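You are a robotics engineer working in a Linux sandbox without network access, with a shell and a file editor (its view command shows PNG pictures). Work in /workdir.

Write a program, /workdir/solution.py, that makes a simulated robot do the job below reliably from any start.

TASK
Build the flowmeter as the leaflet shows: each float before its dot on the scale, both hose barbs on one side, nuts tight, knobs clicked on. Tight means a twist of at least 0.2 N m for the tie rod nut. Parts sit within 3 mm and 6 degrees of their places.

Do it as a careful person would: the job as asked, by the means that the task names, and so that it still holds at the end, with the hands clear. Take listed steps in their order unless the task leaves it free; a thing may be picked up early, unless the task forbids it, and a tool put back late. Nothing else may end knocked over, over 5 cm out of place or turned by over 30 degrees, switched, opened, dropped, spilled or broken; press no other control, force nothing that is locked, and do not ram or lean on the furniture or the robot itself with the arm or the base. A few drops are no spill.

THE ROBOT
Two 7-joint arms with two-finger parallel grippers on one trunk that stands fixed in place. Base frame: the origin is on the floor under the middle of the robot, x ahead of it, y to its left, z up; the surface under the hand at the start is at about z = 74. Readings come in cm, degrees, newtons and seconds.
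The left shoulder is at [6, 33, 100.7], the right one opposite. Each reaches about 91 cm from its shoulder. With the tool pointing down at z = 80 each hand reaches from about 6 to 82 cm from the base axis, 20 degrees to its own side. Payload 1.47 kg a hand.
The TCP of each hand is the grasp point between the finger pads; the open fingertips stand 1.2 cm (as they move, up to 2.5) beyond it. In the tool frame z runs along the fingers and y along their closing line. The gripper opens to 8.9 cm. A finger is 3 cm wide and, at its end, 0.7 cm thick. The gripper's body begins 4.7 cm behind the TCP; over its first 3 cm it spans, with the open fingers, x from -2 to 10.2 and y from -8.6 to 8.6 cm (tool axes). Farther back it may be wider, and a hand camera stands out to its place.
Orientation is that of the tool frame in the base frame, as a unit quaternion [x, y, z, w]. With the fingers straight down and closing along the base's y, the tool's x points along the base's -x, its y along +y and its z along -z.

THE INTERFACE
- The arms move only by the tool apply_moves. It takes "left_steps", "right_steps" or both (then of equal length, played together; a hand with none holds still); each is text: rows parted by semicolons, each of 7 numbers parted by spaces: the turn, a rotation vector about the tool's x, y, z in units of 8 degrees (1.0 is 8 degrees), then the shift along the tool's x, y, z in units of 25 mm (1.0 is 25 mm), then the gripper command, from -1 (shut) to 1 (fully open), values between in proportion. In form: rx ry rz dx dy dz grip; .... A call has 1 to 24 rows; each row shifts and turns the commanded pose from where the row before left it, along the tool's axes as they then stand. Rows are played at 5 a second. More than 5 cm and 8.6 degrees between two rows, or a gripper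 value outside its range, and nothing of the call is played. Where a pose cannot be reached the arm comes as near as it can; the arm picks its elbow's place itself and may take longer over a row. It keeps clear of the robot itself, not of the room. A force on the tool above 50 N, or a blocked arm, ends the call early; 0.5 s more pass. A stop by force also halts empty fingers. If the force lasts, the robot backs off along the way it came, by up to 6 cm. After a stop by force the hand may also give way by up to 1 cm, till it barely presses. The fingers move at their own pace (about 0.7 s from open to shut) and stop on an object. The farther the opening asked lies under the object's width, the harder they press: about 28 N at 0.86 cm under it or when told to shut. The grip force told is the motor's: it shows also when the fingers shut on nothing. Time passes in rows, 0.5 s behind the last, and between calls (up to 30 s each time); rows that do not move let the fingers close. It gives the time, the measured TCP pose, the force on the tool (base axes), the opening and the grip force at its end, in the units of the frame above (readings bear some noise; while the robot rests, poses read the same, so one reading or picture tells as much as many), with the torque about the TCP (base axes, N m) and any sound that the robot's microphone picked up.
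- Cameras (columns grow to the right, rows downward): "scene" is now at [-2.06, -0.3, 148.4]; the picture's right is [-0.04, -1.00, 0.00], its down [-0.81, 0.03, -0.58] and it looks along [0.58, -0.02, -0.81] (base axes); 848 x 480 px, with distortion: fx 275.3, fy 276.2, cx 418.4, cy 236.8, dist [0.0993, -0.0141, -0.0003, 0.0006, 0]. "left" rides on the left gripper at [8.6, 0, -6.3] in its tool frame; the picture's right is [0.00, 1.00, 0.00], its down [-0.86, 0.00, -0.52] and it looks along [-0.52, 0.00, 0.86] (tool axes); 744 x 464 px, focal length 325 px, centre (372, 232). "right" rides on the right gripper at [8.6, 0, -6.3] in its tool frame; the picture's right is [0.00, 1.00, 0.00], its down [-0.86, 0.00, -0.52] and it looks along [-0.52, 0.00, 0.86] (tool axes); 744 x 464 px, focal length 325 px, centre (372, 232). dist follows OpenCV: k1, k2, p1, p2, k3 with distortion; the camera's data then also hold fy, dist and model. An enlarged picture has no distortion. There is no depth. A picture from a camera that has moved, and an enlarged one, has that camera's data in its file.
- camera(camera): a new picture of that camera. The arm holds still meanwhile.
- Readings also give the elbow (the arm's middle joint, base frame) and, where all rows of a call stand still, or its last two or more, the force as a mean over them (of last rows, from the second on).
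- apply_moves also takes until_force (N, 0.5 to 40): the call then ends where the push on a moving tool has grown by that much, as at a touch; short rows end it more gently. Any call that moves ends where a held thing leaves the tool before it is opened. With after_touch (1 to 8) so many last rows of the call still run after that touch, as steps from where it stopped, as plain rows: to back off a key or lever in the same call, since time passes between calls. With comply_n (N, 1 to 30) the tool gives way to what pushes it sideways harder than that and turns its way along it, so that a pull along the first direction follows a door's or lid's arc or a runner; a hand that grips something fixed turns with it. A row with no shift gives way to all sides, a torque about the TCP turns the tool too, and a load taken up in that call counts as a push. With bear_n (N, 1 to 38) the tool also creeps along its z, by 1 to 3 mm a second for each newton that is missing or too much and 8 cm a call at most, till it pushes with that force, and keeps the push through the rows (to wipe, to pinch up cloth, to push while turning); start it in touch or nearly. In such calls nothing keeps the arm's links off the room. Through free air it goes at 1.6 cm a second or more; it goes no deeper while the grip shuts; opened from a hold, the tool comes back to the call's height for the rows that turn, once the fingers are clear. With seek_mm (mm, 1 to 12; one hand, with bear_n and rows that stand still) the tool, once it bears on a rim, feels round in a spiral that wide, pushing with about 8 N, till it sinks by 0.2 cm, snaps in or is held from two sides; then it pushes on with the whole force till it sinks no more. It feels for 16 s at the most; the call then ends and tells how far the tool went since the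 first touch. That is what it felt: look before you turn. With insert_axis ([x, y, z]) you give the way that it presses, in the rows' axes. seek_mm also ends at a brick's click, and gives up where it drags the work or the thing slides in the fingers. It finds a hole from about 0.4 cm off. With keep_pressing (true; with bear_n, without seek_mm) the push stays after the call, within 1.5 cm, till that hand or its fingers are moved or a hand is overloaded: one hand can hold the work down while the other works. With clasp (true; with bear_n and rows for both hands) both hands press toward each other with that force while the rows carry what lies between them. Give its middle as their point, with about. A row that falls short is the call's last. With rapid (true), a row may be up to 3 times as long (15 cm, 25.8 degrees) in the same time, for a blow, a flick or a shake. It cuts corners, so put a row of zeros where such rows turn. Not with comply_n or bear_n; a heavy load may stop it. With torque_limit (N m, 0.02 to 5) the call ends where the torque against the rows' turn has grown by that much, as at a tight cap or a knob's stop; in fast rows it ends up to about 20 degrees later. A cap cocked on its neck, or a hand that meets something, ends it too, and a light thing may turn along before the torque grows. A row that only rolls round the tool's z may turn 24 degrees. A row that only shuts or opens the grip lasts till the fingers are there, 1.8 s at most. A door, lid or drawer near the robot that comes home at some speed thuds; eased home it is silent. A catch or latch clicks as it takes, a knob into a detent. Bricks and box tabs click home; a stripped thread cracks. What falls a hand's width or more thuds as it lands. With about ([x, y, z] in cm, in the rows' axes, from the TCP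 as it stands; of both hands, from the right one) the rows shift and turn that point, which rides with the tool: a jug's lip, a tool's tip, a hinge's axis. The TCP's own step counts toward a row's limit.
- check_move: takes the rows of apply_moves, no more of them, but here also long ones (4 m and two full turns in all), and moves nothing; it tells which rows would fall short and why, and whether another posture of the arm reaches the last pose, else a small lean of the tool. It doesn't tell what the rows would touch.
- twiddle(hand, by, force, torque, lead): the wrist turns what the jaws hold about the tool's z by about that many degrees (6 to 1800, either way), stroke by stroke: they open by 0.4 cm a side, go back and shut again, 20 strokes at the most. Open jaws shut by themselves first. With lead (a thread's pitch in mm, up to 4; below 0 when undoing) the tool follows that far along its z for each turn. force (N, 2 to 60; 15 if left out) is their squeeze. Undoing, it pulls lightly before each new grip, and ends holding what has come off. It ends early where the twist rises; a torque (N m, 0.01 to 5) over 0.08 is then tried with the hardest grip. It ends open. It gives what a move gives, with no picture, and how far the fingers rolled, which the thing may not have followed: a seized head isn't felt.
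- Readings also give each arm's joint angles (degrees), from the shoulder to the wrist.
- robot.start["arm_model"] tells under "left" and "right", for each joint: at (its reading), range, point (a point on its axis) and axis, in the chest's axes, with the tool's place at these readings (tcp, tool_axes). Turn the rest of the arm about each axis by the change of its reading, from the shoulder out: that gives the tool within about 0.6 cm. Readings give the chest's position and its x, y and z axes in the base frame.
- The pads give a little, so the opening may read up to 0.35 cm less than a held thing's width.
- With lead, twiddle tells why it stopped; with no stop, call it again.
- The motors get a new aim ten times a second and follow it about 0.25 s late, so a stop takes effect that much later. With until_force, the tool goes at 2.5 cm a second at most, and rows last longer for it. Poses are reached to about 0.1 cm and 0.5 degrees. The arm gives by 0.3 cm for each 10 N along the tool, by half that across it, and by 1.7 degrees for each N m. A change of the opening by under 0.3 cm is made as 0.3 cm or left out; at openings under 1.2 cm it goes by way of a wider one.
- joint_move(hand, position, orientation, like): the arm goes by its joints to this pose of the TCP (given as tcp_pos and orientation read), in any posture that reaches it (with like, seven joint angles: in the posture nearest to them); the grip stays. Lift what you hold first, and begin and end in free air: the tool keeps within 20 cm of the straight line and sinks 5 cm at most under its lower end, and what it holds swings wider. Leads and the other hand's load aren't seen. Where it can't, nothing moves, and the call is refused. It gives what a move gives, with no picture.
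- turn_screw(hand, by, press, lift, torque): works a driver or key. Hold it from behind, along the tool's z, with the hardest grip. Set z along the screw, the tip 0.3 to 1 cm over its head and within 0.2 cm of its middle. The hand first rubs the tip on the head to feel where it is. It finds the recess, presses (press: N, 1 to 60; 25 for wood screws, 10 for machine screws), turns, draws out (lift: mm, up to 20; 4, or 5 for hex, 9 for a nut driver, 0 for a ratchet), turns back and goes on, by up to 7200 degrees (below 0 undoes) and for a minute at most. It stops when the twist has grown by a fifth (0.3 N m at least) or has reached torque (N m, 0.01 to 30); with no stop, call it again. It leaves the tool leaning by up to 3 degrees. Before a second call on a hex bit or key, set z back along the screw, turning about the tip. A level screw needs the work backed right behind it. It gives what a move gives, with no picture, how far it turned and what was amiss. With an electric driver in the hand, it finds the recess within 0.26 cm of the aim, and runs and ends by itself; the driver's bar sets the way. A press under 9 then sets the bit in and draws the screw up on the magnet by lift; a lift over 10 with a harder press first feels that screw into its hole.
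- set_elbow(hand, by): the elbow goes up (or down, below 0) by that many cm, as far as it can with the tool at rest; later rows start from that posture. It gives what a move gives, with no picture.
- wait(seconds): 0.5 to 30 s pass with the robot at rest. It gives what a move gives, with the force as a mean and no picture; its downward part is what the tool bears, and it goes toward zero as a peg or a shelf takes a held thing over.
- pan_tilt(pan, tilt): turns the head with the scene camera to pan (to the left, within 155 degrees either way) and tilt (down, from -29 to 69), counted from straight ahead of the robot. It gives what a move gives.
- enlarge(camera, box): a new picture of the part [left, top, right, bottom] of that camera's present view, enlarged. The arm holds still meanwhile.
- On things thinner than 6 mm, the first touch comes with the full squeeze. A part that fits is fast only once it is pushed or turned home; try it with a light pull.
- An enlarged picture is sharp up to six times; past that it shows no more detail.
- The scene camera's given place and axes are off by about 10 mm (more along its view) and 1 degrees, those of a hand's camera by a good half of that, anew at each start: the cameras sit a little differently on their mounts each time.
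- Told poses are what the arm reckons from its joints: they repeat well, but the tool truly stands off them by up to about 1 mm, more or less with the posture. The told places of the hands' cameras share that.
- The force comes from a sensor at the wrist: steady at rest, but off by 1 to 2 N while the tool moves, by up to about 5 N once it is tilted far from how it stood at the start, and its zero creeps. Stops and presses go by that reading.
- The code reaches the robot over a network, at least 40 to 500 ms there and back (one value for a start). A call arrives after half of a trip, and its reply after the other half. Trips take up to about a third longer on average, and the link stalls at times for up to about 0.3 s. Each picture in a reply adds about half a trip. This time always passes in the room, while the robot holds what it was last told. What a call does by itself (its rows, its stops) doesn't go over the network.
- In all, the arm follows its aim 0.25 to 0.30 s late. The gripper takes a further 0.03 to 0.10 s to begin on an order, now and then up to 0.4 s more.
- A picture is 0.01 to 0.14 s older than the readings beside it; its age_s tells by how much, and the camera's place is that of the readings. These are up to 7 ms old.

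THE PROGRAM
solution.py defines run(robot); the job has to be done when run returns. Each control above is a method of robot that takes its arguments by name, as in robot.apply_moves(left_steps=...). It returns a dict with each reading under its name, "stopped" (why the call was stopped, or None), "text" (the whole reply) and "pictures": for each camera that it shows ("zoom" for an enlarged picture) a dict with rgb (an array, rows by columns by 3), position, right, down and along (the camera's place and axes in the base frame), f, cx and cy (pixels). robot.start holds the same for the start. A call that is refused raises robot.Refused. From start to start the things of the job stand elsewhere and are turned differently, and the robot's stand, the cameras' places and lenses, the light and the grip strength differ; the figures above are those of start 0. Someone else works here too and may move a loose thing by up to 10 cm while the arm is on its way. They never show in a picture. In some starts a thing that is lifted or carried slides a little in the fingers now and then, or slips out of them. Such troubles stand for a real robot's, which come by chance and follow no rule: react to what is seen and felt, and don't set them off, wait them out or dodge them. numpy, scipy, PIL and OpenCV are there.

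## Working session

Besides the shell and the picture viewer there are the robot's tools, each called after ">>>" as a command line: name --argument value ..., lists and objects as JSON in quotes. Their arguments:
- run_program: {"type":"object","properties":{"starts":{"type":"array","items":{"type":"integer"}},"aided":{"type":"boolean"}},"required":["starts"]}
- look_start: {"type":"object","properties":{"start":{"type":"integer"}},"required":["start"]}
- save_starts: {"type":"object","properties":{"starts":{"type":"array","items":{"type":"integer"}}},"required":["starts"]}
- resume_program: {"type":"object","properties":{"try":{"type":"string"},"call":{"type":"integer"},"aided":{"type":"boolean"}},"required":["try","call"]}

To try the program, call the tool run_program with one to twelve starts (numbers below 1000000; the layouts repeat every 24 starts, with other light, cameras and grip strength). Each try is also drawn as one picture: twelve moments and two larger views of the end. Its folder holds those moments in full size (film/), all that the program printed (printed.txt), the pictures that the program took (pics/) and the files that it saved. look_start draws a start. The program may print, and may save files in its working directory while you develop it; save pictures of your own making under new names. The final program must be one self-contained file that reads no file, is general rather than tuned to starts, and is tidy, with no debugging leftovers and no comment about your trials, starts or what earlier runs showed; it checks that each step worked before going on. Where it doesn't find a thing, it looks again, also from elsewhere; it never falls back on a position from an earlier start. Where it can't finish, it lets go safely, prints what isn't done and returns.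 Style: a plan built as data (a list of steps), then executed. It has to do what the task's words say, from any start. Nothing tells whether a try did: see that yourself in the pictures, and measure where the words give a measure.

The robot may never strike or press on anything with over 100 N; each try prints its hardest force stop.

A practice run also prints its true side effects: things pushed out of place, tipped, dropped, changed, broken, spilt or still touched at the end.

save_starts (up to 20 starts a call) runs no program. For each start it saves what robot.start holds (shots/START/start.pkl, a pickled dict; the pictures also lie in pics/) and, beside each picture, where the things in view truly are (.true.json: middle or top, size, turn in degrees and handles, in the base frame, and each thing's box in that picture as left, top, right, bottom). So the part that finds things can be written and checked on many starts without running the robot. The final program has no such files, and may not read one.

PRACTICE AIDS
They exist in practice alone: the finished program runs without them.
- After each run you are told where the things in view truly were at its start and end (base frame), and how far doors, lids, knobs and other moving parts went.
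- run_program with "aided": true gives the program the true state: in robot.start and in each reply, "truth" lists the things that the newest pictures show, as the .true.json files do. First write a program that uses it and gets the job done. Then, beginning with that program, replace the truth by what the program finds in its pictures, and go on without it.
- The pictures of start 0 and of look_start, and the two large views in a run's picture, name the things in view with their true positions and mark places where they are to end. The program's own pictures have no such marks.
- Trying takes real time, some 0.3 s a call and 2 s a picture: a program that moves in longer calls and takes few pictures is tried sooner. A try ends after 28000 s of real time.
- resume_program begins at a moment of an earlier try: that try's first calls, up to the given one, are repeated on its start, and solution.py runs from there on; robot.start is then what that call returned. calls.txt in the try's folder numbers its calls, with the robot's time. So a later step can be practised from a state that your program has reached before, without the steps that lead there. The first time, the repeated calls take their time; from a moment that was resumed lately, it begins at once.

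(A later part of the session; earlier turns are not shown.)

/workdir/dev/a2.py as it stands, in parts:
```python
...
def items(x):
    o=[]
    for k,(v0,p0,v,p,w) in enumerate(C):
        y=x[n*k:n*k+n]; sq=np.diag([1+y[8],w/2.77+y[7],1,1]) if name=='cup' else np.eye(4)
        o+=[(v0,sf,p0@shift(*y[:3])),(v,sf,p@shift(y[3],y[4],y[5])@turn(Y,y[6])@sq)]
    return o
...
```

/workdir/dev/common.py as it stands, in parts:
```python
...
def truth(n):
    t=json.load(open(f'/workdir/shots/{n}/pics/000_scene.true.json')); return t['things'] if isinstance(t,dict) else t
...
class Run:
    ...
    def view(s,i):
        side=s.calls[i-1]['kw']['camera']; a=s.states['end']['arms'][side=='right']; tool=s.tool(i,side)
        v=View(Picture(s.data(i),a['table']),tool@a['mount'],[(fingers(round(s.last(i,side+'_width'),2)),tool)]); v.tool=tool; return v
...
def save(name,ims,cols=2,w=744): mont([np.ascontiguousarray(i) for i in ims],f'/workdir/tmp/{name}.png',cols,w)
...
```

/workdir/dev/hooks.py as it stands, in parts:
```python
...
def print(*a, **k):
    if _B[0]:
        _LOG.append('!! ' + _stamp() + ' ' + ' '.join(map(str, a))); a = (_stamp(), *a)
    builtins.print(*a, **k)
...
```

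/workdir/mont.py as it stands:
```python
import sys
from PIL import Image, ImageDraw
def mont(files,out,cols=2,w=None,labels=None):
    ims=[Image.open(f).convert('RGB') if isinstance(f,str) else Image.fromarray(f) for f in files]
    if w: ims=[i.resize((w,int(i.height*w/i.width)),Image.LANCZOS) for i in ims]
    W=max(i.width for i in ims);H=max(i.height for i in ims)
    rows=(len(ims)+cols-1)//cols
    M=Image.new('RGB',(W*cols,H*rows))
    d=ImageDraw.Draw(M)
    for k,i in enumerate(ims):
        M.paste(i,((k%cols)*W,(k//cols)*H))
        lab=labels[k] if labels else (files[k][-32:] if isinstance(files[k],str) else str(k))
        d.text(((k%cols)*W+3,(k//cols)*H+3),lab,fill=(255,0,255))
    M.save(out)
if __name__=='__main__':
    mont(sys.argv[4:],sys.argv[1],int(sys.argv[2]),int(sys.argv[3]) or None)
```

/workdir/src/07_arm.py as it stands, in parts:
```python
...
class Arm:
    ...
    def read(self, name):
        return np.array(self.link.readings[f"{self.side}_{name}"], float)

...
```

```bash
cd /workdir && sed -n '/== tube guard/,$p' runs/014_start9/log.txt | cut -c1-220
```

```text
== tube guard  call 295  t 545 cpu 76
   [299 555s] refit stand sup 0.85/948 [0.1  0.41 0.08] rot [ 0.2 -0.1 -1.3]
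   [300 555s] inspect tube guard sup 0.77/509 [ 0.13 -0.16 -0.  ] rot [-0.1 -0.  -0.9]
   [300 555s] plan right tube guard cost 3.1 lean 0/0 pick [ 69.15 -32.94  86.22] hdg -71/118 hold [ 1.9   0.   11.56] to [ 61.88 -10.96  87.91]
   [303 561s] grip tube guard 0.4 26.0 [-0.1  0.1  0.1]
   [308 572s] hold tube guard sup 0.80/468 [ 0.16  0.05 -0.15] rot [ 0.2 -0.2 -0.1]
   [308 572s] refit base sup 0.83/1948 [ 0.05 -0.02  0.01] rot [ 0.1 -0.7 -0.4]
   [312 582s]   felt [0.03 0.03 1.14] [ 0.1 -0.1  0.9]
   [316 584s] hold tube guard sup 0.79/470 [ 0.24  0.05 -0.2 ] rot [ 0.2 -0.5  0. ]
   [316 584s] refit base sup 0.85/1940 [ 0.02  0.05 -0.04] rot [ 0.1 -0.2  0.2]
   [318 592s]   felt [0.03 0.05 0.97] [-0.1 -0.2  0.5]
   [322 595s] hold tube guard sup 0.77/467 [ 0.12 -0.03 -0.09] rot [-0.1  0.4 -0. ]
   [322 595s] refit base sup 0.86/1926 [ 0.02 -0.   -0.04] rot [-0.   0.  -0.1]
   [327 606s]   felt [0.03 0.1  0.93] [ 0.  -0.2  1.1]
   [331 608s] hold tube guard sup 0.77/465 [ 0.07 -0.01  0.02] rot [-0.1 -0.3  0. ]
   [331 608s] refit base sup 0.87/1911 [-0.01  0.01  0.04] rot [ 0.1 -0.   0.1]
   [334 617s]   felt [ 0.1  -0.01  0.95] [-0.1  0.1  0.9]
   [338 619s] hold tube guard sup 0.81/465 [ 0.12 -0.02  0.04] rot [-0.1 -0.6 -0. ]
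   [338 619s] refit base sup 0.76/1955 [-0.05 -0.09 -0.12] rot [-0.4  0.1 -0.2]
   [341 628s]   felt [0.08 0.02 1.  ] [-0.1  0.1  1. ]
   [345 630s] hold tube guard sup 0.70/475 [ 0.3  -0.01 -0.01] rot [-0.1 -1.5 -0. ]
   [345 630s] refit base sup 0.85/1966 [0.01 0.1  0.13] rot [ 0.4 -0.1  0.1]
   [348 640s]   felt [ 0.01 -0.06  0.78] [0.1 0.  1. ]
   [352 643s] hold tube guard sup 0.78/483 [ 0.06  0.02 -0.06] rot [ 0.1 -0.   0. ]
   [352 643s] refit base sup 0.86/1999 [ 0.05 -0.01 -0.02] rot [-0.  -0.1 -0. ]
   [355 652s]   felt [-0.01  0.01  0.66] [-0.2  0.2  1. ]
!! [356 654s] tube guard: the tube guard does not go in
   [359 655s] hold tube guard sup 0.80/487 [ 0.07 -0.04  0.14] rot [-0.2 -0.5 -0.1]
   [359 655s] refit base sup 0.77/2001 [-0.09 -0.03  0.02] rot [ 0.1 -0.  -0.2]
   [362 664s]   felt [ 0.02 -0.01  0.77] [-0.1 -0.3  0.8]
   [366 667s] hold tube guard sup 0.80/495 [ 0.22  0.01 -0.06] rot [ 0.  -1.2  0. ]
   [366 667s] refit base sup 0.86/2057 [ 0.07  0.04 -0.02] rot [-0.   0.   0.3]
   [368 675s]   felt [-0.05 -0.01  0.66] [ 0.1 -0.1  1. ]
   [372 679s] hold tube guard sup 0.79/504 [ 0.2  -0.01 -0.01] rot [-0. -1.  0.]
   [372 679s] refit base sup 0.86/2107 [ 0.02 -0.    0.01] rot [-0.   0.  -0.1]
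   [374 687s]   felt [ 0.07 -0.01  0.51] [0.1 0.4 0.8]
   [378 690s] hold tube guard sup 0.80/521 [ 0.2   0.02 -0.14] rot [ 0.1 -0.6  0.1]
   [378 690s] refit base sup 0.86/2110 [-0.04  0.01  0.02] rot [ 0.1 -0.   0.2]
   [381 700s]   felt [-0.03  0.02  0.36] [-0.3 -0.3  0.6]
   [384 703s] wide tube guard sup 0.79/221 [ 0.2  -0.55  0.18] rot [-1.3  2.1 -0.1]
   [384 703s] verify tube guard sup 0.61/166 [-0.02 -0.03  0.02] rot [ 0.3 -0.2 -0.4]
   [386 706s] refit base sup 0.75/1682 [ 0.   -0.06 -0.04] rot [-0.1  0.2 -0.1]
   [387 706s] wide tube guard sup 0.60/298 [ 0.14 -0.54  1.36] rot [-0.9 -1.  -0.1]
   [387 706s] verify tube guard sup 0.41/200 [ 0.07  0.07 -0.02] rot [ 0.1  0.3 -0.1]
   [389 712s] refit base sup 0.76/1745 [-0.05 -0.03 -0.02] rot [-0.4  0.2 -0.1]
   [390 712s] wide tube guard sup 0.45/207 [-0.03  0.21 -0.07] rot [-0.9 -0.1  0. ]
   [390 712s] verify tube guard sup 0.44/214 [ 0.04  0.06 -0.06] rot [-0.6  0.3 -0. ]
== scale plate  call 390  t 712 cpu 119
   [392 718s] refit stand sup 0.95/672 [-0.01 -0.03  0.02] rot [ 0.1 -0.  -0.8]
   [393 718s] inspect scale plate sup 0.97/219 [-0.04  0.02  0.  ] rot [-0.  -0.3  0.2]
   [393 718s] plan right scale plate cost 4.6 lean 1/0 pick [ 74.45 -30.8   86.26] hdg -71/117 hold [ 1.9   0.   11.56] to [ 57.13 -13.56  87.82]
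   [399 727s] grip scale plate 0.4 25.9 [ 0.1 -0.4  2. ]
   [404 740s] hold scale plate sup 0.91/134 [-0.02  0.    0.1 ] rot [-0.1  0.1 -0.2]
   [404 740s] refit base sup 0.75/1990 [0.03 0.03 0.05] rot [ 0.1 -0.2  0.2]
   [407 749s]   felt [ 0.01 -0.    0.1 ] [0.2 0.  0.7]
   [410 754s] verify scale plate sup 0.95/92 [ 0.01  0.01 -0.03] rot [-0.2 -0.  -0. ]
== valve block  call 410  t 754 cpu 125
   [413 762s] refit valve block sup 0.93/455 [-0.11  0.2  -0.  ] rot [-0.   0.   0.1]
   [413 762s] plan right valve block cost 1.2 lean 0/1 pick [ 45.   -14.99  76.77] hdg -95/118 hold [0.   0.   2.78] to [ 58.66 -10.66  90.2 ]
   [417 769s] grip valve block 3.19 27.8 [-0.1 -0.5  0.1]
   [422 779s] hold valve block sup 0.91/958 [0.02 0.01 0.01] rot [ 0.1 -1.1 -0.1]
   [422 779s] refit base sup 0.61/1024 [0.1  0.06 0.01] rot [0.  0.  0.1]
   [426 793s]   felt [ 0.05 -0.04 -0.09] [-1.3 -0.3  4.6]
   [429 797s] verify valve block sup 0.94/485 [-0.06 -0.02 -0.08] rot [-0.3  0.   0. ]
== nut 1  call 429  t 797 cpu 129
   [431 801s] examine nut sup 0.94/147 [ 50.88 -44.91  74.05] rot [0. 0. 0.]
   [431 801s] plan right nut cost 0.8 lean 0/0 pick [ 50.88 -44.91  76.95] hdg 75/118 hold [0.  0.  2.9] to [ 62.31 -17.68  93.37]
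   [436 808s] grip nut 2.56 27.8 [ 0.  -0.3  0.1]
   [440 815s] hold nut sup 0.97/332 [ 0.02 -0.    0.07] rot [ 0.1  0.5 -0. ]
   [440 815s] refit base sup 0.83/671 [ 0.01 -0.01  0.05] rot [-0.   0.1 -0.1]
   [443 823s]   felt [ 0.01 -0.07  0.03] [ 0.4 -0.3  0.6]
   [443 823s] nut hold [-0.05 -0.    2.86] rot [   0.  -179.5    0.2]
   [444 832s] twiddle ['fingers rolled: 240.0', 'strokes: 2'] [ 0.   -0.08 -0.08] [-0.01 -0.13]
   [446 892s] twiddle ['fingers rolled: 930.0', 'strokes: 6'] [ 0.06 -0.05 -0.28] [ 0.02 -0.11]
   [448 952s] twiddle ['fingers rolled: 920.0', 'strokes: 6'] [ 0.11 -0.05 -0.58] [ 0.03 -0.08]
   [450 976s] twiddle ['fingers rolled: 85.0', 'strokes: 3', 'stopped: the twist at the wrist rose to the torque asked for'] [ 0.02  0.   -0.55] [ 0.02 -0.06]
   [453 979s] verify nut sup 0.94/210 [-0.05 -0.01 -0.08] rot [-0.   0.8  0. ]
== nut 2  call 453  t 979 cpu 133
   [455 982s] examine nut sup 0.91/140 [ 51.59 -22.68  74.03] rot [0. 0. 0.]
   [455 982s] plan right nut cost 0.6 lean 0/0 pick [ 51.59 -22.68  76.83] hdg -75/-62 hold [0.  0.  2.8] to [54.85 -3.49 93.45]
   [458 987s] grip nut 2.52 27.9 [ 0.  -0.3  0.4]
   [462 993s] hold nut sup 0.97/323 [ 0.08 -0.01  0.03] rot [ 0.1 -0.1 -0. ]
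   [462 993s] refit base sup 0.81/651 [-0.11 -0.07 -0.13] rot [-0.3  0.1  0. ]
   [464 999s]   felt [-0.01  0.04 -0.  ] [-0.1  0.6  0.3]
   [464 999s] nut hold [-0.04 -0.01  2.78] rot [ -0.  179.9  -0.2]
   [465 1016s] twiddle ['fingers rolled: 240.0', 'strokes: 2'] [-0.01  0.02 -0.07] [-0.05 -0.03]
   [467 1077s] twiddle ['fingers rolled: 910.0', 'strokes: 6'] [ 0.05  0.08 -0.39] [-0.01  0.03]
   [469 1139s] twiddle ['fingers rolled: 900.0', 'strokes: 6'] [ 0.06  0.06 -0.57] [0.02 0.02]
   [470 1163s] twiddle ['fingers rolled: 132.0', 'strokes: 3', 'stopped: the twist at the wrist rose to the torque asked for'] [-0.03  0.03 -0.6 ] [-0.   -0.02]
   [473 1166s] verify nut sup 0.93/213 [-0.01 -0.03 -0.04] rot [-0.2  0.9 -0. ]
== knob 1  call 473  t 1166 cpu 137
   [475 1170s] examine knob sup 0.94/145 [ 63.24 -37.05  74.05] rot [0. 0. 0.]
   [475 1170s] plan right knob cost 0.8 lean 0/0 pick [ 63.24 -37.05  76.81] hdg -60/-77 hold [0.   0.   2.76] to [ 60.35 -14.01  93.31]
   [480 1177s] grip knob 1.99 28.2 [ 0.2 -0.4  0.4]
   [484 1183s] hold knob sup 0.97/325 [ 0.05 -0.    0.07] rot [0.1 0.1 0. ]
   [484 1183s] refit base sup 0.82/1433 [-0.21  0.03 -0.  ] rot [0.1 0.6 0.2]
   [486 1192s]   felt [-0.03  0.08  0.37] [0.5 1.8 0.5]
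   [490 1194s] hold knob sup 0.97/321 [ 0. -0. -0.] rot [-0. -0.  0.]
   [490 1194s] refit base sup 0.87/1419 [-0.03  0.04  0.01] rot [ 0.2  0.2 -0.2]
   [493 1203s]   felt [-0.03 -0.01 -0.19] [0.1 0.2 0.3]
   [498 1214s] press [] [ 0.12  0.07 -0.33] [-6.9 -2.4 19.6]
   [500 1220s] press [] [ 0.15  0.07 -0.33] [-7.5 -3.2 21. ]
   [503 1222s] verify knob sup 0.95/213 [0.06 0.06 0.08] rot [ 0.1 -0.2 -0. ]
!! [503 1222s] knob 1: the knob has not clicked on
   [506 1230s] refit base sup 0.83/728 [ 0.12 -0.02  0.02] rot [-0.1 -0.1 -0.2]
   [507 1230s] inspect knob sup 0.92/334 [-0.07  0.01  0.03] rot [ 0.6 -0.4 -0. ]
   [507 1230s] plan right knob cost 0.3 lean 0/1 pick [ 60.32 -13.98  93.01] hdg 118/118 hold [0.   0.   2.71] to [ 60.35 -13.98  93.32]
   [510 1236s] grip knob 1.95 27.6 [ 0.2 -0.6  0.4]
   [514 1244s] hold knob sup 0.96/319 [ 0.01 -0.01  0.02] rot [0.1 0.  0. ]
   [514 1244s] refit base sup 0.85/2161 [-0.11 -0.18  0.01] rot [-0.4  0.   0.3]
   [517 1253s]   felt [-0.    0.02  0.37] [-0.9  0.   0.6]
   [521 1256s] hold knob sup 0.96/290 [-0. -0.  0.] rot [0. 0. 0.]
   [521 1256s] refit base sup 0.84/2168 [-0.02  0.04 -0.01] rot [0.  0.1 0.2]
   [523 1264s]   felt [ 0.03 -0.02 -0.3 ] [0.1 0.1 1.5]
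   [528 1274s] press [] [ 0.1   0.05 -0.36] [-7.3 -3.7 21.4]
   [530 1280s] press [] [ 0.12  0.12 -0.37] [-6.8 -2.9 21.1]
   [533 1283s] verify knob sup 0.94/213 [0.05 0.   0.05] rot [-0.4 -0.3 -0. ]
!! [533 1283s] knob 1: the knob has not clicked on
   [535 1285s] refit base sup 0.82/1092 [-0.03 -0.04  0.01] rot [ 0.  -0.  -0.2]
   [536 1285s] inspect knob sup 0.94/333 [0.08 0.02 0.02] rot [-0.5 -0.2  0. ]
   [536 1285s] plan right knob cost 4.4 lean 1/1 pick [ 60.32 -13.97  93.02] hdg 73/13 hold [0.   0.   2.71] to [ 60.35 -13.95  93.34]
   [538 1291s] refit base sup 0.76/1461 [ 0.25  0.03 -0.05] rot [-0.1 -0.4  0.1]
   [539 1291s] inspect knob sup 0.92/331 [-0.09  0.06  0.04] rot [0.4 0.4 0. ]
   [539 1291s] plan right knob cost 3.7 lean 1/1 pick [ 60.27 -13.96  92.98] hdg 73/28 hold [0.   0.   2.71] to [ 60.35 -13.95  93.34]
   [543 1299s] grip knob 1.99 28.1 [ 0.1 -0.2  0.4]
   [547 1304s] hold knob sup 0.94/322 [ 0.06 -0.02  0.06] rot [-0.   0.2  0. ]
   [547 1304s] refit base sup 0.78/2153 [-0.04 -0.08  0.04] rot [-0.2 -0.  -0.1]
   [551 1313s]   felt [0.01 0.03 0.36] [-0.8 -0.4  0.6]
   [555 1316s] hold knob sup 0.94/322 [ 0. -0. -0.] rot [ 0.  -0.2  0. ]
   [555 1316s] refit base sup 0.80/2142 [-0.02  0.01  0.01] rot [0.1 0.1 0.1]
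   [557 1323s]   felt [-0.02 -0.01 -0.3 ] [ 0.  -0.1 -0.2]
   [562 1333s] press [] [ 0.08 -0.03 -0.34] [-10.2  -4.3  22.8]
   [564 1339s] press [] [ 0.09 -0.05 -0.33] [-9.5 -3.9 20.7]
   [567 1342s] verify knob sup 0.93/213 [0.04 0.03 0.06] rot [ 0.2 -0.1 -0. ]
!! [567 1342s] knob 1: the knob has not clicked on
   [569 1346s] refit base sup 0.80/1211 [0.   0.34 0.03] rot [ 0.8 -0.  -0.3]
   [570 1346s] inspect knob sup 0.90/329 [-0.14  0.05  0.03] rot [-0.3  0.1  0. ]
   [570 1346s] plan right knob cost 4.4 lean 0/1 pick [ 60.43 -13.96  93.04] hdg 162/163 hold [0.   0.   2.71] to [ 60.36 -13.92  93.33]
   [574 1354s] grip knob 1.95 27.8 [ 0.2 -0.5  0.4]
   [578 1360s] hold knob sup 0.96/323 [ 0.01 -0.    0.02] rot [ 0.1 -0.4 -0. ]
   [578 1360s] refit base sup 0.80/994 [ 0.04 -0.1  -0.02] rot [-0.1 -0.   0.2]
   [583 1371s]   felt [ 0.01 -0.05  0.3 ] [-0.6 -0.5  0.7]
   [588 1381s] press [] [ 0.04  0.12 -0.36] [-4.9 -2.1 18.8]
   [590 1388s]   robot: ['heard: snap']
   [590 1388s] press ['heard: snap'] [ 0.07  0.04 -0.45] [-7.2 -1.7 20.5]
   [593 1390s] verify knob sup 0.94/214 [ 0.02 -0.01 -0.01] rot [ 0.5  0.1 -0. ]
== knob 2  call 593  t 1390 cpu 171
   [595 1394s] examine knob sup 0.94/145 [ 45.   -36.85  74.03] rot [0. 0. 0.]
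   [595 1394s] plan right knob cost 0.8 lean 0/0 pick [ 45.   -36.85  76.74] hdg 90/118 hold [0.   0.   2.71] to [ 58.56 -10.53  93.33]
   [598 1399s] grip knob 1.95 28.2 [ 0.1 -0.4  0.4]
   [602 1406s] hold knob sup 0.98/325 [-0.01 -0.01  0.09] rot [-0.  -0.3 -0. ]
   [602 1406s] refit base sup 0.80/1305 [-0.04 -0.03 -0.07] rot [-0.2 -0.1 -0.1]
   [606 1415s]   felt [-0.02 -0.03 -0.19] [0.  0.  1.9]
   [611 1425s]   robot: ['heard: snap']
   [611 1425s] press ['heard: snap'] [ 0.22  0.04 -0.37] [-6.5 -3.5 21.4]
   [614 1428s] verify knob sup 0.94/215 [-0.04  0.03  0.06] rot [0.3 0.1 0. ]
== knob 3  call 614  t 1428 cpu 176
   [616 1431s] examine knob sup 0.92/148 [66.56  2.22 74.04] rot [0. 0. 0.]
   [616 1431s] plan right knob cost 2.5 lean 0/0 pick [66.56  2.22 76.76] hdg 120/118 hold [0.   0.   2.71] to [56.81 -7.25 93.25]
   [622 1439s] grip knob 1.99 27.7 [ 0.2 -0.4  0.3]
   [626 1444s] hold knob sup 0.97/327 [-0.08 -0.01  0.1 ] rot [-0.3 -0.2 -0. ]
   [626 1444s] refit base sup 0.85/1286 [ 0.1  -0.04  0.06] rot [-0.1 -0.3  0.2]
   [628 1452s]   felt [ 0.03  0.01 -0.24] [-0.5 -1.9  0.3]
   [633 1462s] press [] [ 0.04  0.04 -0.36] [-7.8 -5.6 21.9]
   [635 1468s] press [] [ 0.07  0.07 -0.36] [-7.  -5.2 20.5]
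   [638 1471s] verify knob sup 0.94/213 [-0.02 -0.02  0.06] rot [ 0.3 -0.  -0. ]
!! [638 1471s] knob 3: the knob has not clicked on
   [640 1476s] refit base sup 0.82/814 [-0.07 -0.08 -0.  ] rot [-0.2  0.1 -0.2]
   [641 1476s] inspect knob sup 0.94/334 [-0.08 -0.09  0.03] rot [ 0.1 -0.4 -0. ]
   [641 1476s] plan right knob cost 0.3 lean 1/0 pick [56.71 -7.22 93.  ] hdg -47/-47 hold [0.   0.   2.71] to [56.8  -7.24 93.33]
   [647 1486s] grip knob 1.95 28.1 [ 1.1 -0.1  0. ]
   [651 1491s] hold knob sup 0.96/321 [ 0.03 -0.    0.03] rot [ 0.3  0.  -0. ]
   [651 1491s] refit base sup 0.89/1331 [-0.14  0.17  0.08] rot [0.4 0.5 0. ]
   [653 1499s]   felt [-0.    0.07 -0.26] [0.3 2.5 1.1]
   [658 1510s] press [] [ 0.07  0.07 -0.39] [-6.7 -3.7 21.1]
   [660 1516s] press [] [ 0.11  0.08 -0.37] [-7.5 -3.5 20.1]
   [663 1518s] verify knob sup 0.93/213 [0.   0.01 0.02] rot [-0.1 -0.2 -0. ]
!! [663 1518s] knob 3: the knob has not clicked on
   [665 1520s] refit base sup 0.87/1000 [-0.07  0.01 -0.1 ] rot [0.1 0.1 0. ]
   [666 1520s] inspect knob sup 0.93/336 [-0.02  0.01  0.  ] rot [-0.  -0.2 -0. ]
   [666 1520s] plan right knob cost 5.2 lean 0/0 pick [56.82 -7.3  92.96] hdg -93/-92 hold [0.   0.   2.76] to [56.8  -7.25 93.41]
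   [669 1527s] grip knob 1.95 27.6 [ 0.3 -0.5  0. ]
   [673 1536s] hold knob sup 0.97/318 [ 0.16 -0.02  0.1 ] rot [-0.2  0.1  0. ]
   [673 1536s] refit base sup 0.79/2637 [ 0.31 -0.19  0.07] rot [-0.5 -0.7  0.1]
   [678 1547s]   felt [ 0.06 -0.07  0.35] [-0.5 -0.3  0. ]
   [682 1549s] hold knob sup 0.97/322 [ 0. -0. -0.] rot [-0.1 -0.1  0. ]
   [682 1549s] refit base sup 0.80/2579 [-0.01 -0.01 -0.06] rot [-0.2 -0.  -0. ]
   [684 1558s]   felt [-0.03  0.02 -0.26] [ 0.5  0.  -0.2]
   [689 1568s] press [] [ 0.09  0.04 -0.31] [-8.  -5.7 23.3]
   [691 1574s] press [] [ 0.16  0.03 -0.34] [-6.9 -5.4 21.7]
   [694 1576s] verify knob sup 0.96/212 [ 0.07 -0.03  0.06] rot [-0.1 -0.2 -0. ]
!! [694 1576s] knob 3: the knob has not clicked on
   [696 1580s] refit base sup 0.88/1147 [-0.02  0.25  0.03] rot [ 0.6 -0.  -0.1]
   [697 1580s] inspect knob sup 0.93/331 [-0.03  0.05  0.01] rot [ 0.1 -0.   0. ]
   [697 1580s] plan right knob cost 3.7 lean 0/0 pick [56.81 -7.23 93.  ] hdg 163/163 hold [0.   0.   2.71] to [56.78 -7.21 93.31]
   [702 1590s] grip knob 1.95 27.9 [ 0.1 -0.6  0. ]
   [706 1595s] hold knob sup 0.97/323 [ 0.07 -0.    0.03] rot [ 0.1 -0.3  0. ]
   [706 1595s] refit base sup 0.86/1309 [ 0.03 -0.16 -0.07] rot [-0.3 -0.2  0.2]
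   [711 1606s]   felt [-0.04  0.01 -0.25] [ 0.1 -0.3  1. ]
   [716 1616s]   robot: ['heard: snap']
   [716 1616s] press ['heard: snap'] [ 0.1   0.07 -0.42] [-5.1 -4.7 20.9]
   [719 1619s] verify knob sup 0.96/214 [-0.02 -0.01  0.01] rot [-0.1 -0.3 -0. ]
== stand back  call 719  t 1619 cpu 204
!! [721 1626s] The flowmeter is built.
!! [721 1626s] END cpu 204
```

```bash
cd /workdir && cat > tmp/f1.py <<'E'
exec(open('/workdir/dev/common.py').read())
R=Run('014_start9')
save('a',[R.view(i).picture.rgb for i in (299,300,307,308,403,404)],2)
E
python tmp/f1.py
```

```text
(no output)
```

View /workdir/tmp/a.png

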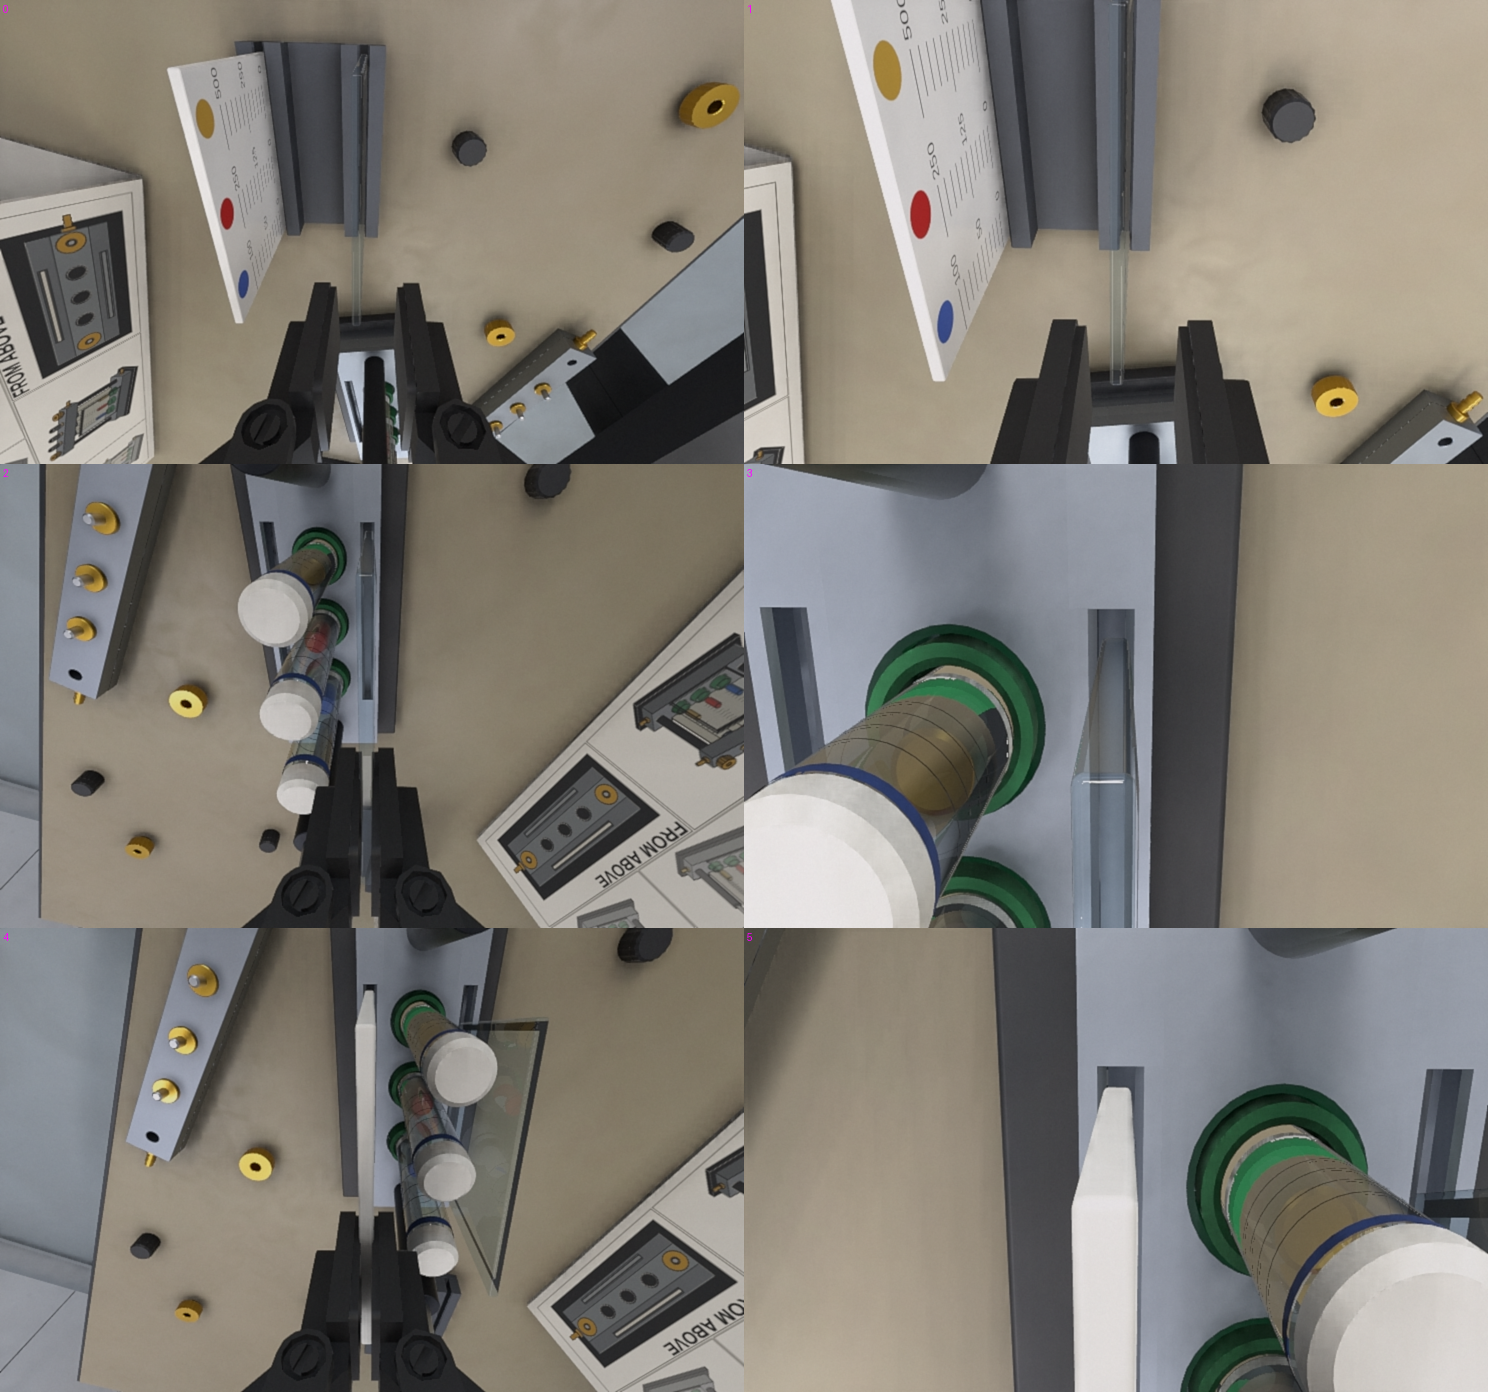

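```bash
cd /workdir && python dev/stats.py 014 && python - <<'E'
exec(open('/workdir/dev/common.py').read())
for n in range(24):
    T={t['name']:t for t in truth(n)}
    ks=[k for k in T if any(w in k for w in ('stand','guard','scale'))]
    print(n,[(k,T[k].get('middle') or T[k].get('top'),T[k].get('turn')) for k in ks])
E
cat dev/a2.py tmp/e2.py
```

```text
examine cup 26 [0.92 0.96 0.98]
examine float 13 [0.81 0.91 0.94]
examine knob 3 [0.92 0.94 0.94]
examine nut 2 [0.91 0.94 0.94]
examine stop 4 [0.75 0.79 0.81]
felt block 2 z [-0.09  0.1 ] [-0.09  0.1 ] xy sd [0.01 0.02]
felt cup 24 z [-0.22  0.07] [0.72 0.73 0.77 0.8  0.8  0.84] xy sd [0.04 0.06]
felt float 12 z [-0.05  0.02] [0.02 0.06 0.07 0.07 0.08 0.1 ] xy sd [0.04 0.05]
felt guard 1 z [1.14 1.14] [1.14] xy sd [0. 0.]
felt knob 9 z [-0.26  0.3 ] [-0.19  0.3   0.35  0.36  0.37  0.37] xy sd [0.03 0.05]
felt nut 2 z [-0.    0.03] [-0.    0.03] xy sd [0.01 0.06]
felt plate 1 z [0.1 0.1] [0.1] xy sd [0. 0.]
felt stop 4 z [-0.    0.01] [-0.   -0.    0.01  0.03] xy sd [0.04 0.04]
felt tube 16 z [-0.1   0.07] [0.07 0.08 0.08 0.13 1.63 2.34] xy sd [0.04 0.08]
hold block 2 sup [0.91 0.92] 0.92 med [-0.01  0.01  0.03  0.1  -0.25 -0.05] mad [0.04 0.01 0.02 0.   1.28 0.08] max [0.04 0.02 0.04 0.1  1.1  0.1 ]
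hold cup 24 sup [0.85 0.87 0.88] 0.92 med [ 0.08  0.   -0.07 -0.1   0.45  0.  ] mad [0.06 0.01 0.05 0.45 0.23 0.  ] max [0.24 0.04 0.2  0.8  1.4  0.  ]
hold float 12 sup [0.81 0.81 0.82] 0.85 med [-0.1   0.    0.12  0.   -0.1   0.  ] mad [0.06 0.   0.04 0.08 0.3  0.  ] max [0.21 0.03 0.27 0.2  0.6  0.  ]
hold guard 1 sup [0.8] 0.8 med [ 0.16  0.05 -0.15  0.2  -0.2  -0.1 ] mad [0. 0. 0. 0. 0. 0.] max [0.16 0.05 0.15 0.2  0.2  0.1 ]
hold knob 9 sup [0.94 0.96 0.96] 0.97 med [ 0.03 -0.01  0.06  0.1   0.    0.  ] mad [0.04 0.01 0.04 0.15 0.3  0.  ] max [0.16 0.02 0.1  0.3  0.4  0.  ]
hold nut 2 sup [0.97 0.97] 0.97 med [ 0.05 -0.01  0.05  0.1   0.2   0.  ] mad [0.04 0.01 0.03 0.   0.45 0.  ] max [0.08 0.01 0.07 0.1  0.5  0.  ]
hold plate 1 sup [0.91] 0.91 med [-0.02  0.    0.1  -0.1   0.1  -0.2 ] mad [0. 0. 0. 0. 0. 0.] max [0.02 0.   0.1  0.1  0.1  0.2 ]
hold stop 4 sup [0.87 0.88 0.88] 0.88 med [-0.01  0.    0.04 -0.25  0.35  0.  ] mad [0.04 0.01 0.05 0.23 0.83 0.  ] max [0.07 0.01 0.16 0.4  1.2  0.  ]
hold tube 16 sup [0.84 0.89 0.91] 0.93 med [-0.01  0.    0.04  0.   -0.35  0.  ] mad [0.06 0.05 0.14 0.3  0.83 0.  ] max [0.42 0.08 0.24 0.6  4.8  0.  ]
inspect float 21 sup [0.35 0.39 0.42] 0.61 med [ 0.09  0.01  0.   -0.2  -0.1   0.  ] mad [0.42 0.39 0.   0.45 0.15 0.  ] max [0.44 0.35 0.01 0.8  0.2  0.  ]
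inspect guard 1 sup [0.77] 0.77 med [ 0.13 -0.16  0.   -0.1   0.   -0.9 ] mad [0. 0. 0. 0. 0. 0.] max [0.13 0.16 0.   0.1  0.   0.9 ]
inspect knob 7 sup [0.9  0.92 0.92] 0.93 med [-0.07  0.02  0.03  0.1  -0.2   0.  ] mad [0.06 0.05 0.01 0.45 0.3  0.  ] max [0.14 0.09 0.04 0.6  0.4  0.  ]
inspect plate 1 sup [0.97] 0.97 med [-0.04  0.02  0.    0.   -0.3   0.2 ] mad [0. 0. 0. 0. 0. 0.] max [0.04 0.02 0.   0.   0.3  0.2 ]
inspect tube 15 sup [0.85 0.86 0.86] 0.87 med [ 0.02 -0.01  0.06 -0.2   0.    0.  ] mad [0.01 0.03 0.02 0.3  0.15 0.  ] max [0.05 0.13 0.08 1.1  0.4  0.  ]
mouth cup 31 sup [0.97 0.97 0.98] 0.98 med [-0.01  0.01  0.    0.    0.    0.  ] mad [0.03 0.04 0.   0.   0.   0.  ] max [0.06 0.05 0.   0.   0.   0.  ]
mouth tube 14 sup [0.86 0.86 0.86] 0.88 med [0.   0.01 0.   0.   0.   0.  ] mad [0.08 0.06 0.   0.   0.   0.  ] max [0.13 0.1  0.   0.   0.   0.  ]
refit base 144 sup [0.5  0.61 0.7 ] 0.87 med [0.   0.   0.01 0.   0.   0.  ] mad [0.06 0.06 0.04 0.15 0.15 0.15] max [ 0.6   1.95  0.22  0.8   0.7  13.3 ]
refit block 2 sup [0.93 0.96] 0.94 med [-0.08  0.12  0.    0.    0.    0.  ] mad [0.04 0.11 0.   0.   0.   0.15] max [0.11 0.2  0.   0.   0.   0.1 ]
refit rack 15 sup [0.82 0.85 0.87] 0.9 med [-0.01 -0.01  0.01  0.    0.    0.  ] mad [0.03 0.08 0.04 0.15 0.   0.15] max [0.07 0.46 0.09 0.4  0.2  0.2 ]
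refit stand 2 sup [0.85 0.95] 0.9 med [ 0.05  0.19  0.05  0.15 -0.05 -1.05] mad [0.08 0.33 0.04 0.08 0.08 0.38] max [0.1  0.41 0.08 0.2  0.1  1.3 ]
refit tube 1 sup [0.68] 0.68 med [0.31 0.2  0.04 0.   0.   0.  ] mad [0. 0. 0. 0. 0. 0.] max [0.31 0.2  0.04 0.   0.   0.  ]
verify block 1 sup [0.94] 0.94 med [-0.06 -0.02 -0.08 -0.3   0.    0.  ] mad [0. 0. 0. 0. 0. 0.] max [0.06 0.02 0.08 0.3  0.   0.  ]
verify cup 17 sup [0.93 0.95 0.96] 0.97 med [ 0.01  0.02 -0.04  0.2   0.    0.  ] mad [0.03 0.05 0.05 0.15 0.15 0.  ] max [0.07 0.09 0.17 0.3  0.4  0.  ]
verify guard 3 sup [0.41 0.44 0.61] 0.44 med [ 0.04  0.06 -0.02  0.1   0.3  -0.1 ] mad [0.05 0.02 0.06 0.3  0.   0.15] max [0.07 0.07 0.06 0.6  0.3  0.4 ]
verify knob 9 sup [0.93 0.93 0.94] 0.94 med [ 0.02  0.    0.06  0.1  -0.2   0.  ] mad [0.06 0.03 0.01 0.3  0.15 0.  ] max [0.07 0.06 0.08 0.5  0.3  0.  ]
verify nut 2 sup [0.93 0.94] 0.94 med [-0.03 -0.02 -0.06 -0.1   0.85  0.  ] mad [0.03 0.01 0.03 0.15 0.07 0.  ] max [0.05 0.03 0.08 0.2  0.9  0.  ]
verify plate 1 sup [0.95] 0.95 med [ 0.01  0.01 -0.03 -0.2   0.    0.  ] mad [0. 0. 0. 0. 0. 0.] max [0.01 0.01 0.03 0.2  0.   0.  ]
verify stop 3 sup [0.79 0.79 0.86] 0.79 med [-0.02 -0.01  0.03 -0.1   0.2   0.  ] mad [0.1  0.03 0.04 0.15 0.3  0.  ] max [0.1  0.05 0.08 0.4  0.6  0.  ]
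verify tube 15 sup [0.79 0.86 0.86] 0.88 med [-0.03 -0.01  0.07  0.   -0.2   0.  ] mad [0.04 0.03 0.04 0.15 0.15 0.  ] max [0.17 0.08 0.12 0.4  0.8  0.  ]
width block 2 [3.19 3.2  3.2 ]
width cup 25 [1.83 1.88 1.95]
width float 32 [0.   0.   1.21]
width guard 1 [0.4 0.4 0.4]
width knob 9 [1.95 1.95 1.99]
width nut 2 [2.52 2.56 2.56]
width plate 1 [0.4 0.4 0.4]
width rod 7 [1.76 1.76 1.8 ]
width stop 4 [1.99 1.99 2.  ]
width tube 16 [1.91 1.99 2.01]
0 [('scale plate', None, None), ('tube guard', None, None)]
1 [('scale plate', None, None), ('tube guard', None, None)]
2 [('scale plate', None, None), ('tube guard', None, None)]
3 [('scale plate', None, None), ('tube guard', None, None)]
4 [('scale plate', None, None), ('tube guard', None, None)]
5 [('scale plate', None, None), ('tube guard', None, None)]
6 [('scale plate', None, None), ('tube guard', None, None)]
7 [('scale plate', None, None), ('tube guard', None, None)]
8 [('scale plate', None, None), ('tube guard', None, None)]
9 [('scale plate', None, None), ('tube guard', None, None)]
10 [('scale plate', None, None), ('tube guard', None, None)]
11 [('scale plate', None, None), ('tube guard', None, None)]
12 [('scale plate', None, None), ('tube guard', None, None)]
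13 [('scale plate', None, None), ('tube guard', None, None)]
14 [('scale plate', None, None), ('tube guard', None, None)]
15 [('scale plate', None, None), ('tube guard', None, None)]
16 [('scale plate', None, None), ('tube guard', None, None)]
17 [('scale plate', None, None), ('tube guard', None, None)]
18 [('scale plate', None, None), ('tube guard', None, None)]
19 [('scale plate', None, None), ('tube guard', None, None)]
20 [('scale plate', None, None), ('tube guard', None, None)]
21 [('scale plate', None, None), ('tube guard', None, None)]
22 [('scale plate', None, None), ('tube guard', None, None)]
23 [('scale plate', None, None), ('tube guard', None, None)]
from common import *
import re
def cases(name):
    out=[]
    for pre in ('013_start3','013_start1','013_start6','013_start5'):
        r=Run(pre); ex=None
        for l in open(r.dir+'/printed.txt'):
            m=re.match(r'\s+\[(\d+) \d+s\] (examine|grip|hold) (.*?) (sup|\d)',l)
            if not m or not m[3].endswith(name): continue
            i=int(m[1]); side=None
            if m[2]=='examine': ex=(i,np.array(re.search(r'\[([^\]]*)\] rot',l)[1].split(),float)); rot=l.split('rot')[1]
            if m[2]=='grip': g=i
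            if m[2]=='hold':
                side=r.calls[i-1]['kw']['camera']; v=r.view(i); v0=r.view(ex[0])
                p=v.tool@inverse(r.tool(g,side))@frame([*ex[1][:2],74])
                ty=p[:3,:3].T@v.tool[:3,1]; p=p@turn(Z,heading_of(ty)-90)
                out.append((v0,frame([*ex[1][:2],74]),v,p,r.last(i,side+'_width')))
    return out
name=sys.argv[1]; C=cases(name); print(len(C))
if name=='knob':
    G=dict(r=1.,h1=1.6,r2=.88,h2=1.75); sf=lambda g:Shape([Lathe([(0,0),(g['r'],0),(g['r'],g['h1']),(g['r2'],g['h2']),(0,g['h2'])])])
if name=='nut':
    G=dict(r=1.3,h0=.36,h1=1.4,r2=.49); sf=lambda g:Shape([Lathe([(0.46, 0), (0.85, 0), (0.85, g['h0']), (g['r'], g['h0']), (g['r'], g['h1']), (g['r2'], g['h1']), (0.46, 1.32)])])
if name=='float':
    C=[c for c in C if c[4]<1.5]
    G=dict(r0=.36,r=.6,h0=.42,h1=2.1,r2=.5,h2=2.2); sf=lambda g:Shape([Lathe([(0,0),(g['r0'],0),(g['r'],g['h0']),(g['r'],g['h1']),(g['r2'],g['h2']),(0,g['h2'])])])
if name=='cup':
    G=dict(r=1.385,h=2.3,r1=1.18,r2=1.035,h2=2.16); sf=lambda g:Shape([Lathe([(0.4, 0), (g['r'], 0), (g['r'],g['h']), (g['r1'],g['h']), (g['r2'], g['h2']), (g['r2'], 0.4), (0.4, 0.4)])])
if name=='stop':
    G=dict(r0=.52,r1=.66,h0=.12,h1=.7,r=1.,h2=1.6,r2=.8,h3=1.8); sf=lambda g:Shape([Lathe([(0,0),(g['r0'],0),(g['r1'],g['h0']),(g['r1'],g['h1']),(g['r'],g['h1']),(g['r'],g['h2']),(g['r2'],g['h3']),(0,g['h3'])])])
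n=9
def items(x):
    o=[]
    for k,(v0,p0,v,p,w) in enumerate(C):
        y=x[n*k:n*k+n]; sq=np.diag([1+y[8],w/2.77+y[7],1,1]) if name=='cup' else np.eye(4)
        o+=[(v0,sf,p0@shift(*y[:3])),(v,sf,p@shift(y[3],y[4],y[5])@turn(Y,y[6])@sq)]
    return o
sp=np.tile([.3,.3,.003,.3,.1,.003,.5,.1,.1],len(C))
G,x=geofit(items,G,np.zeros(len(sp)),sp,reaches=(6,4,3,3,2.5,2),gs=.1)
print(x.reshape(-1,n).round(2)); print([c[4] for c in C])
its=items(x)[:6]; save('m',[draw(v,[(s(G),p)])[60:464,170:574] for v,s,p in its],3,500)
exec(open('dev/common.py').read())
np.set_printoptions(precision=2)
last=None
for R,c in holds(sys.argv[1],sys.argv[2]):
    b=state(R,c); arm=Still(R,c,b); kind=arm.load.kind; rigid=arm.pose@arm.load.pose
    if last and last[0] is R and c-last[1]<13: last=(R,c); continue
    last=(R,c)
    squash = np.diag([1.01, (arm.width + 0.05) / (2 * CUP.shape.high[1]), 1, 1]) if kind is CUP else np.eye(4)
    views=[R.view(i).behind(placed(t for t in b.bench.things if t.kind is BASE or t.seat)) for i in(c-1,c)]
    pivot = frame(carry(arm.pose, (fingertip(kind.width) - 0.7) * Z), rigid[:3, :3]); out=[]
    for g,doubt,tries in ((0,(0.3, 0, 0.3, 0, 4, 0), 3), (-.5,(0.6, 0, 1.0, 0, 8, 0), 6)):
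        t=time.time(); f=fit(views, kind.shape, shift(z=g)@rigid @ squash, doubt, (0, 0.05, 0, 0.7, 0, 0.3 * (not kind.round)), pivot,tries)
        d=inverse(rigid)@f.pose@inverse(squash); out.append('%s %s %5.1f %.1fs'%(_fmt(f),d[:3,3],rotation_vector(d)[1],time.time()-t))
    print(R.dir[-11:],c,kind.name,*out,sep=' | ',flush=True)
```

```bash
cd /workdir && python - <<'E'
exec(open('/workdir/dev/common.py').read())
print(truth(0)[:3])
for n in range(24):
    print(n,[(t['name'],{k:v for k,v in t.items() if k not in('name','box')}) for t in truth(n) if any(w in t['name'] for w in ('stand','guard','scale'))])
    if n>2: break
E
```

```text
[{'name': 'flowmeter base', 'centre': [53.4, -3.0, 82.2], 'size': [22.0, 10.0, 16.5], 'yaw': 98.0, 'tilt': 0, 'foot_top_z': [74.0, 90.5], 'box': [385, 195, 453, 249]}, {'name': 'seal cup', 'centre': [51.4, 14.8, 75.1], 'size': [2.8, 2.8, 2.3], 'yaw': 8.0, 'tilt': 0, 'foot_top_z': [74.0, 76.3], 'box': [359, 231, 369, 242]}, {'name': 'flow tube', 'centre': [55.0, 34.0, 80.7], 'size': [2.0, 2.0, 10.5], 'yaw': -90.0, 'tilt': 0, 'foot_top_z': [75.5, 86.0], 'box': [290, 204, 309, 230]}]
0 [('scale plate', {'centre': [51.5, -24.0, 79.9], 'size': [11.0, 0.4, 10.6], 'yaw': -61.0, 'tilt': 0, 'foot_top_z': [74.6, 85.2]}), ('tube guard', {'centre': [46.6, -26.7, 79.9], 'size': [11.0, 0.4, 10.6], 'yaw': -61.0, 'tilt': 0, 'foot_top_z': [74.6, 85.2]})]
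1 [('scale plate', {'centre': [52.0, -26.7, 79.9], 'size': [11.0, 0.4, 10.6], 'yaw': -78.0, 'tilt': 0, 'foot_top_z': [74.6, 85.2]}), ('tube guard', {'centre': [46.5, -27.9, 79.9], 'size': [11.0, 0.4, 10.6], 'yaw': -78.0, 'tilt': 0, 'foot_top_z': [74.6, 85.2]})]
2 [('scale plate', {'centre': [64.8, -17.5, 79.9], 'size': [11.0, 0.4, 10.6], 'yaw': -92.0, 'tilt': 0, 'foot_top_z': [74.6, 85.2]}), ('tube guard', {'centre': [59.2, -17.3, 79.9], 'size': [11.0, 0.4, 10.6], 'yaw': -92.0, 'tilt': 0, 'foot_top_z': [74.6, 85.2]})]
3 [('scale plate', {'centre': [55.8, -21.2, 79.9], 'size': [11.0, 0.4, 10.6], 'yaw': -84.0, 'tilt': 0, 'foot_top_z': [74.6, 85.2]}), ('tube guard', {'centre': [50.2, -21.8, 79.9], 'size': [11.0, 0.4, 10.6], 'yaw': -84.0, 'tilt': 0, 'foot_top_z': [74.6, 85.2]})]
```

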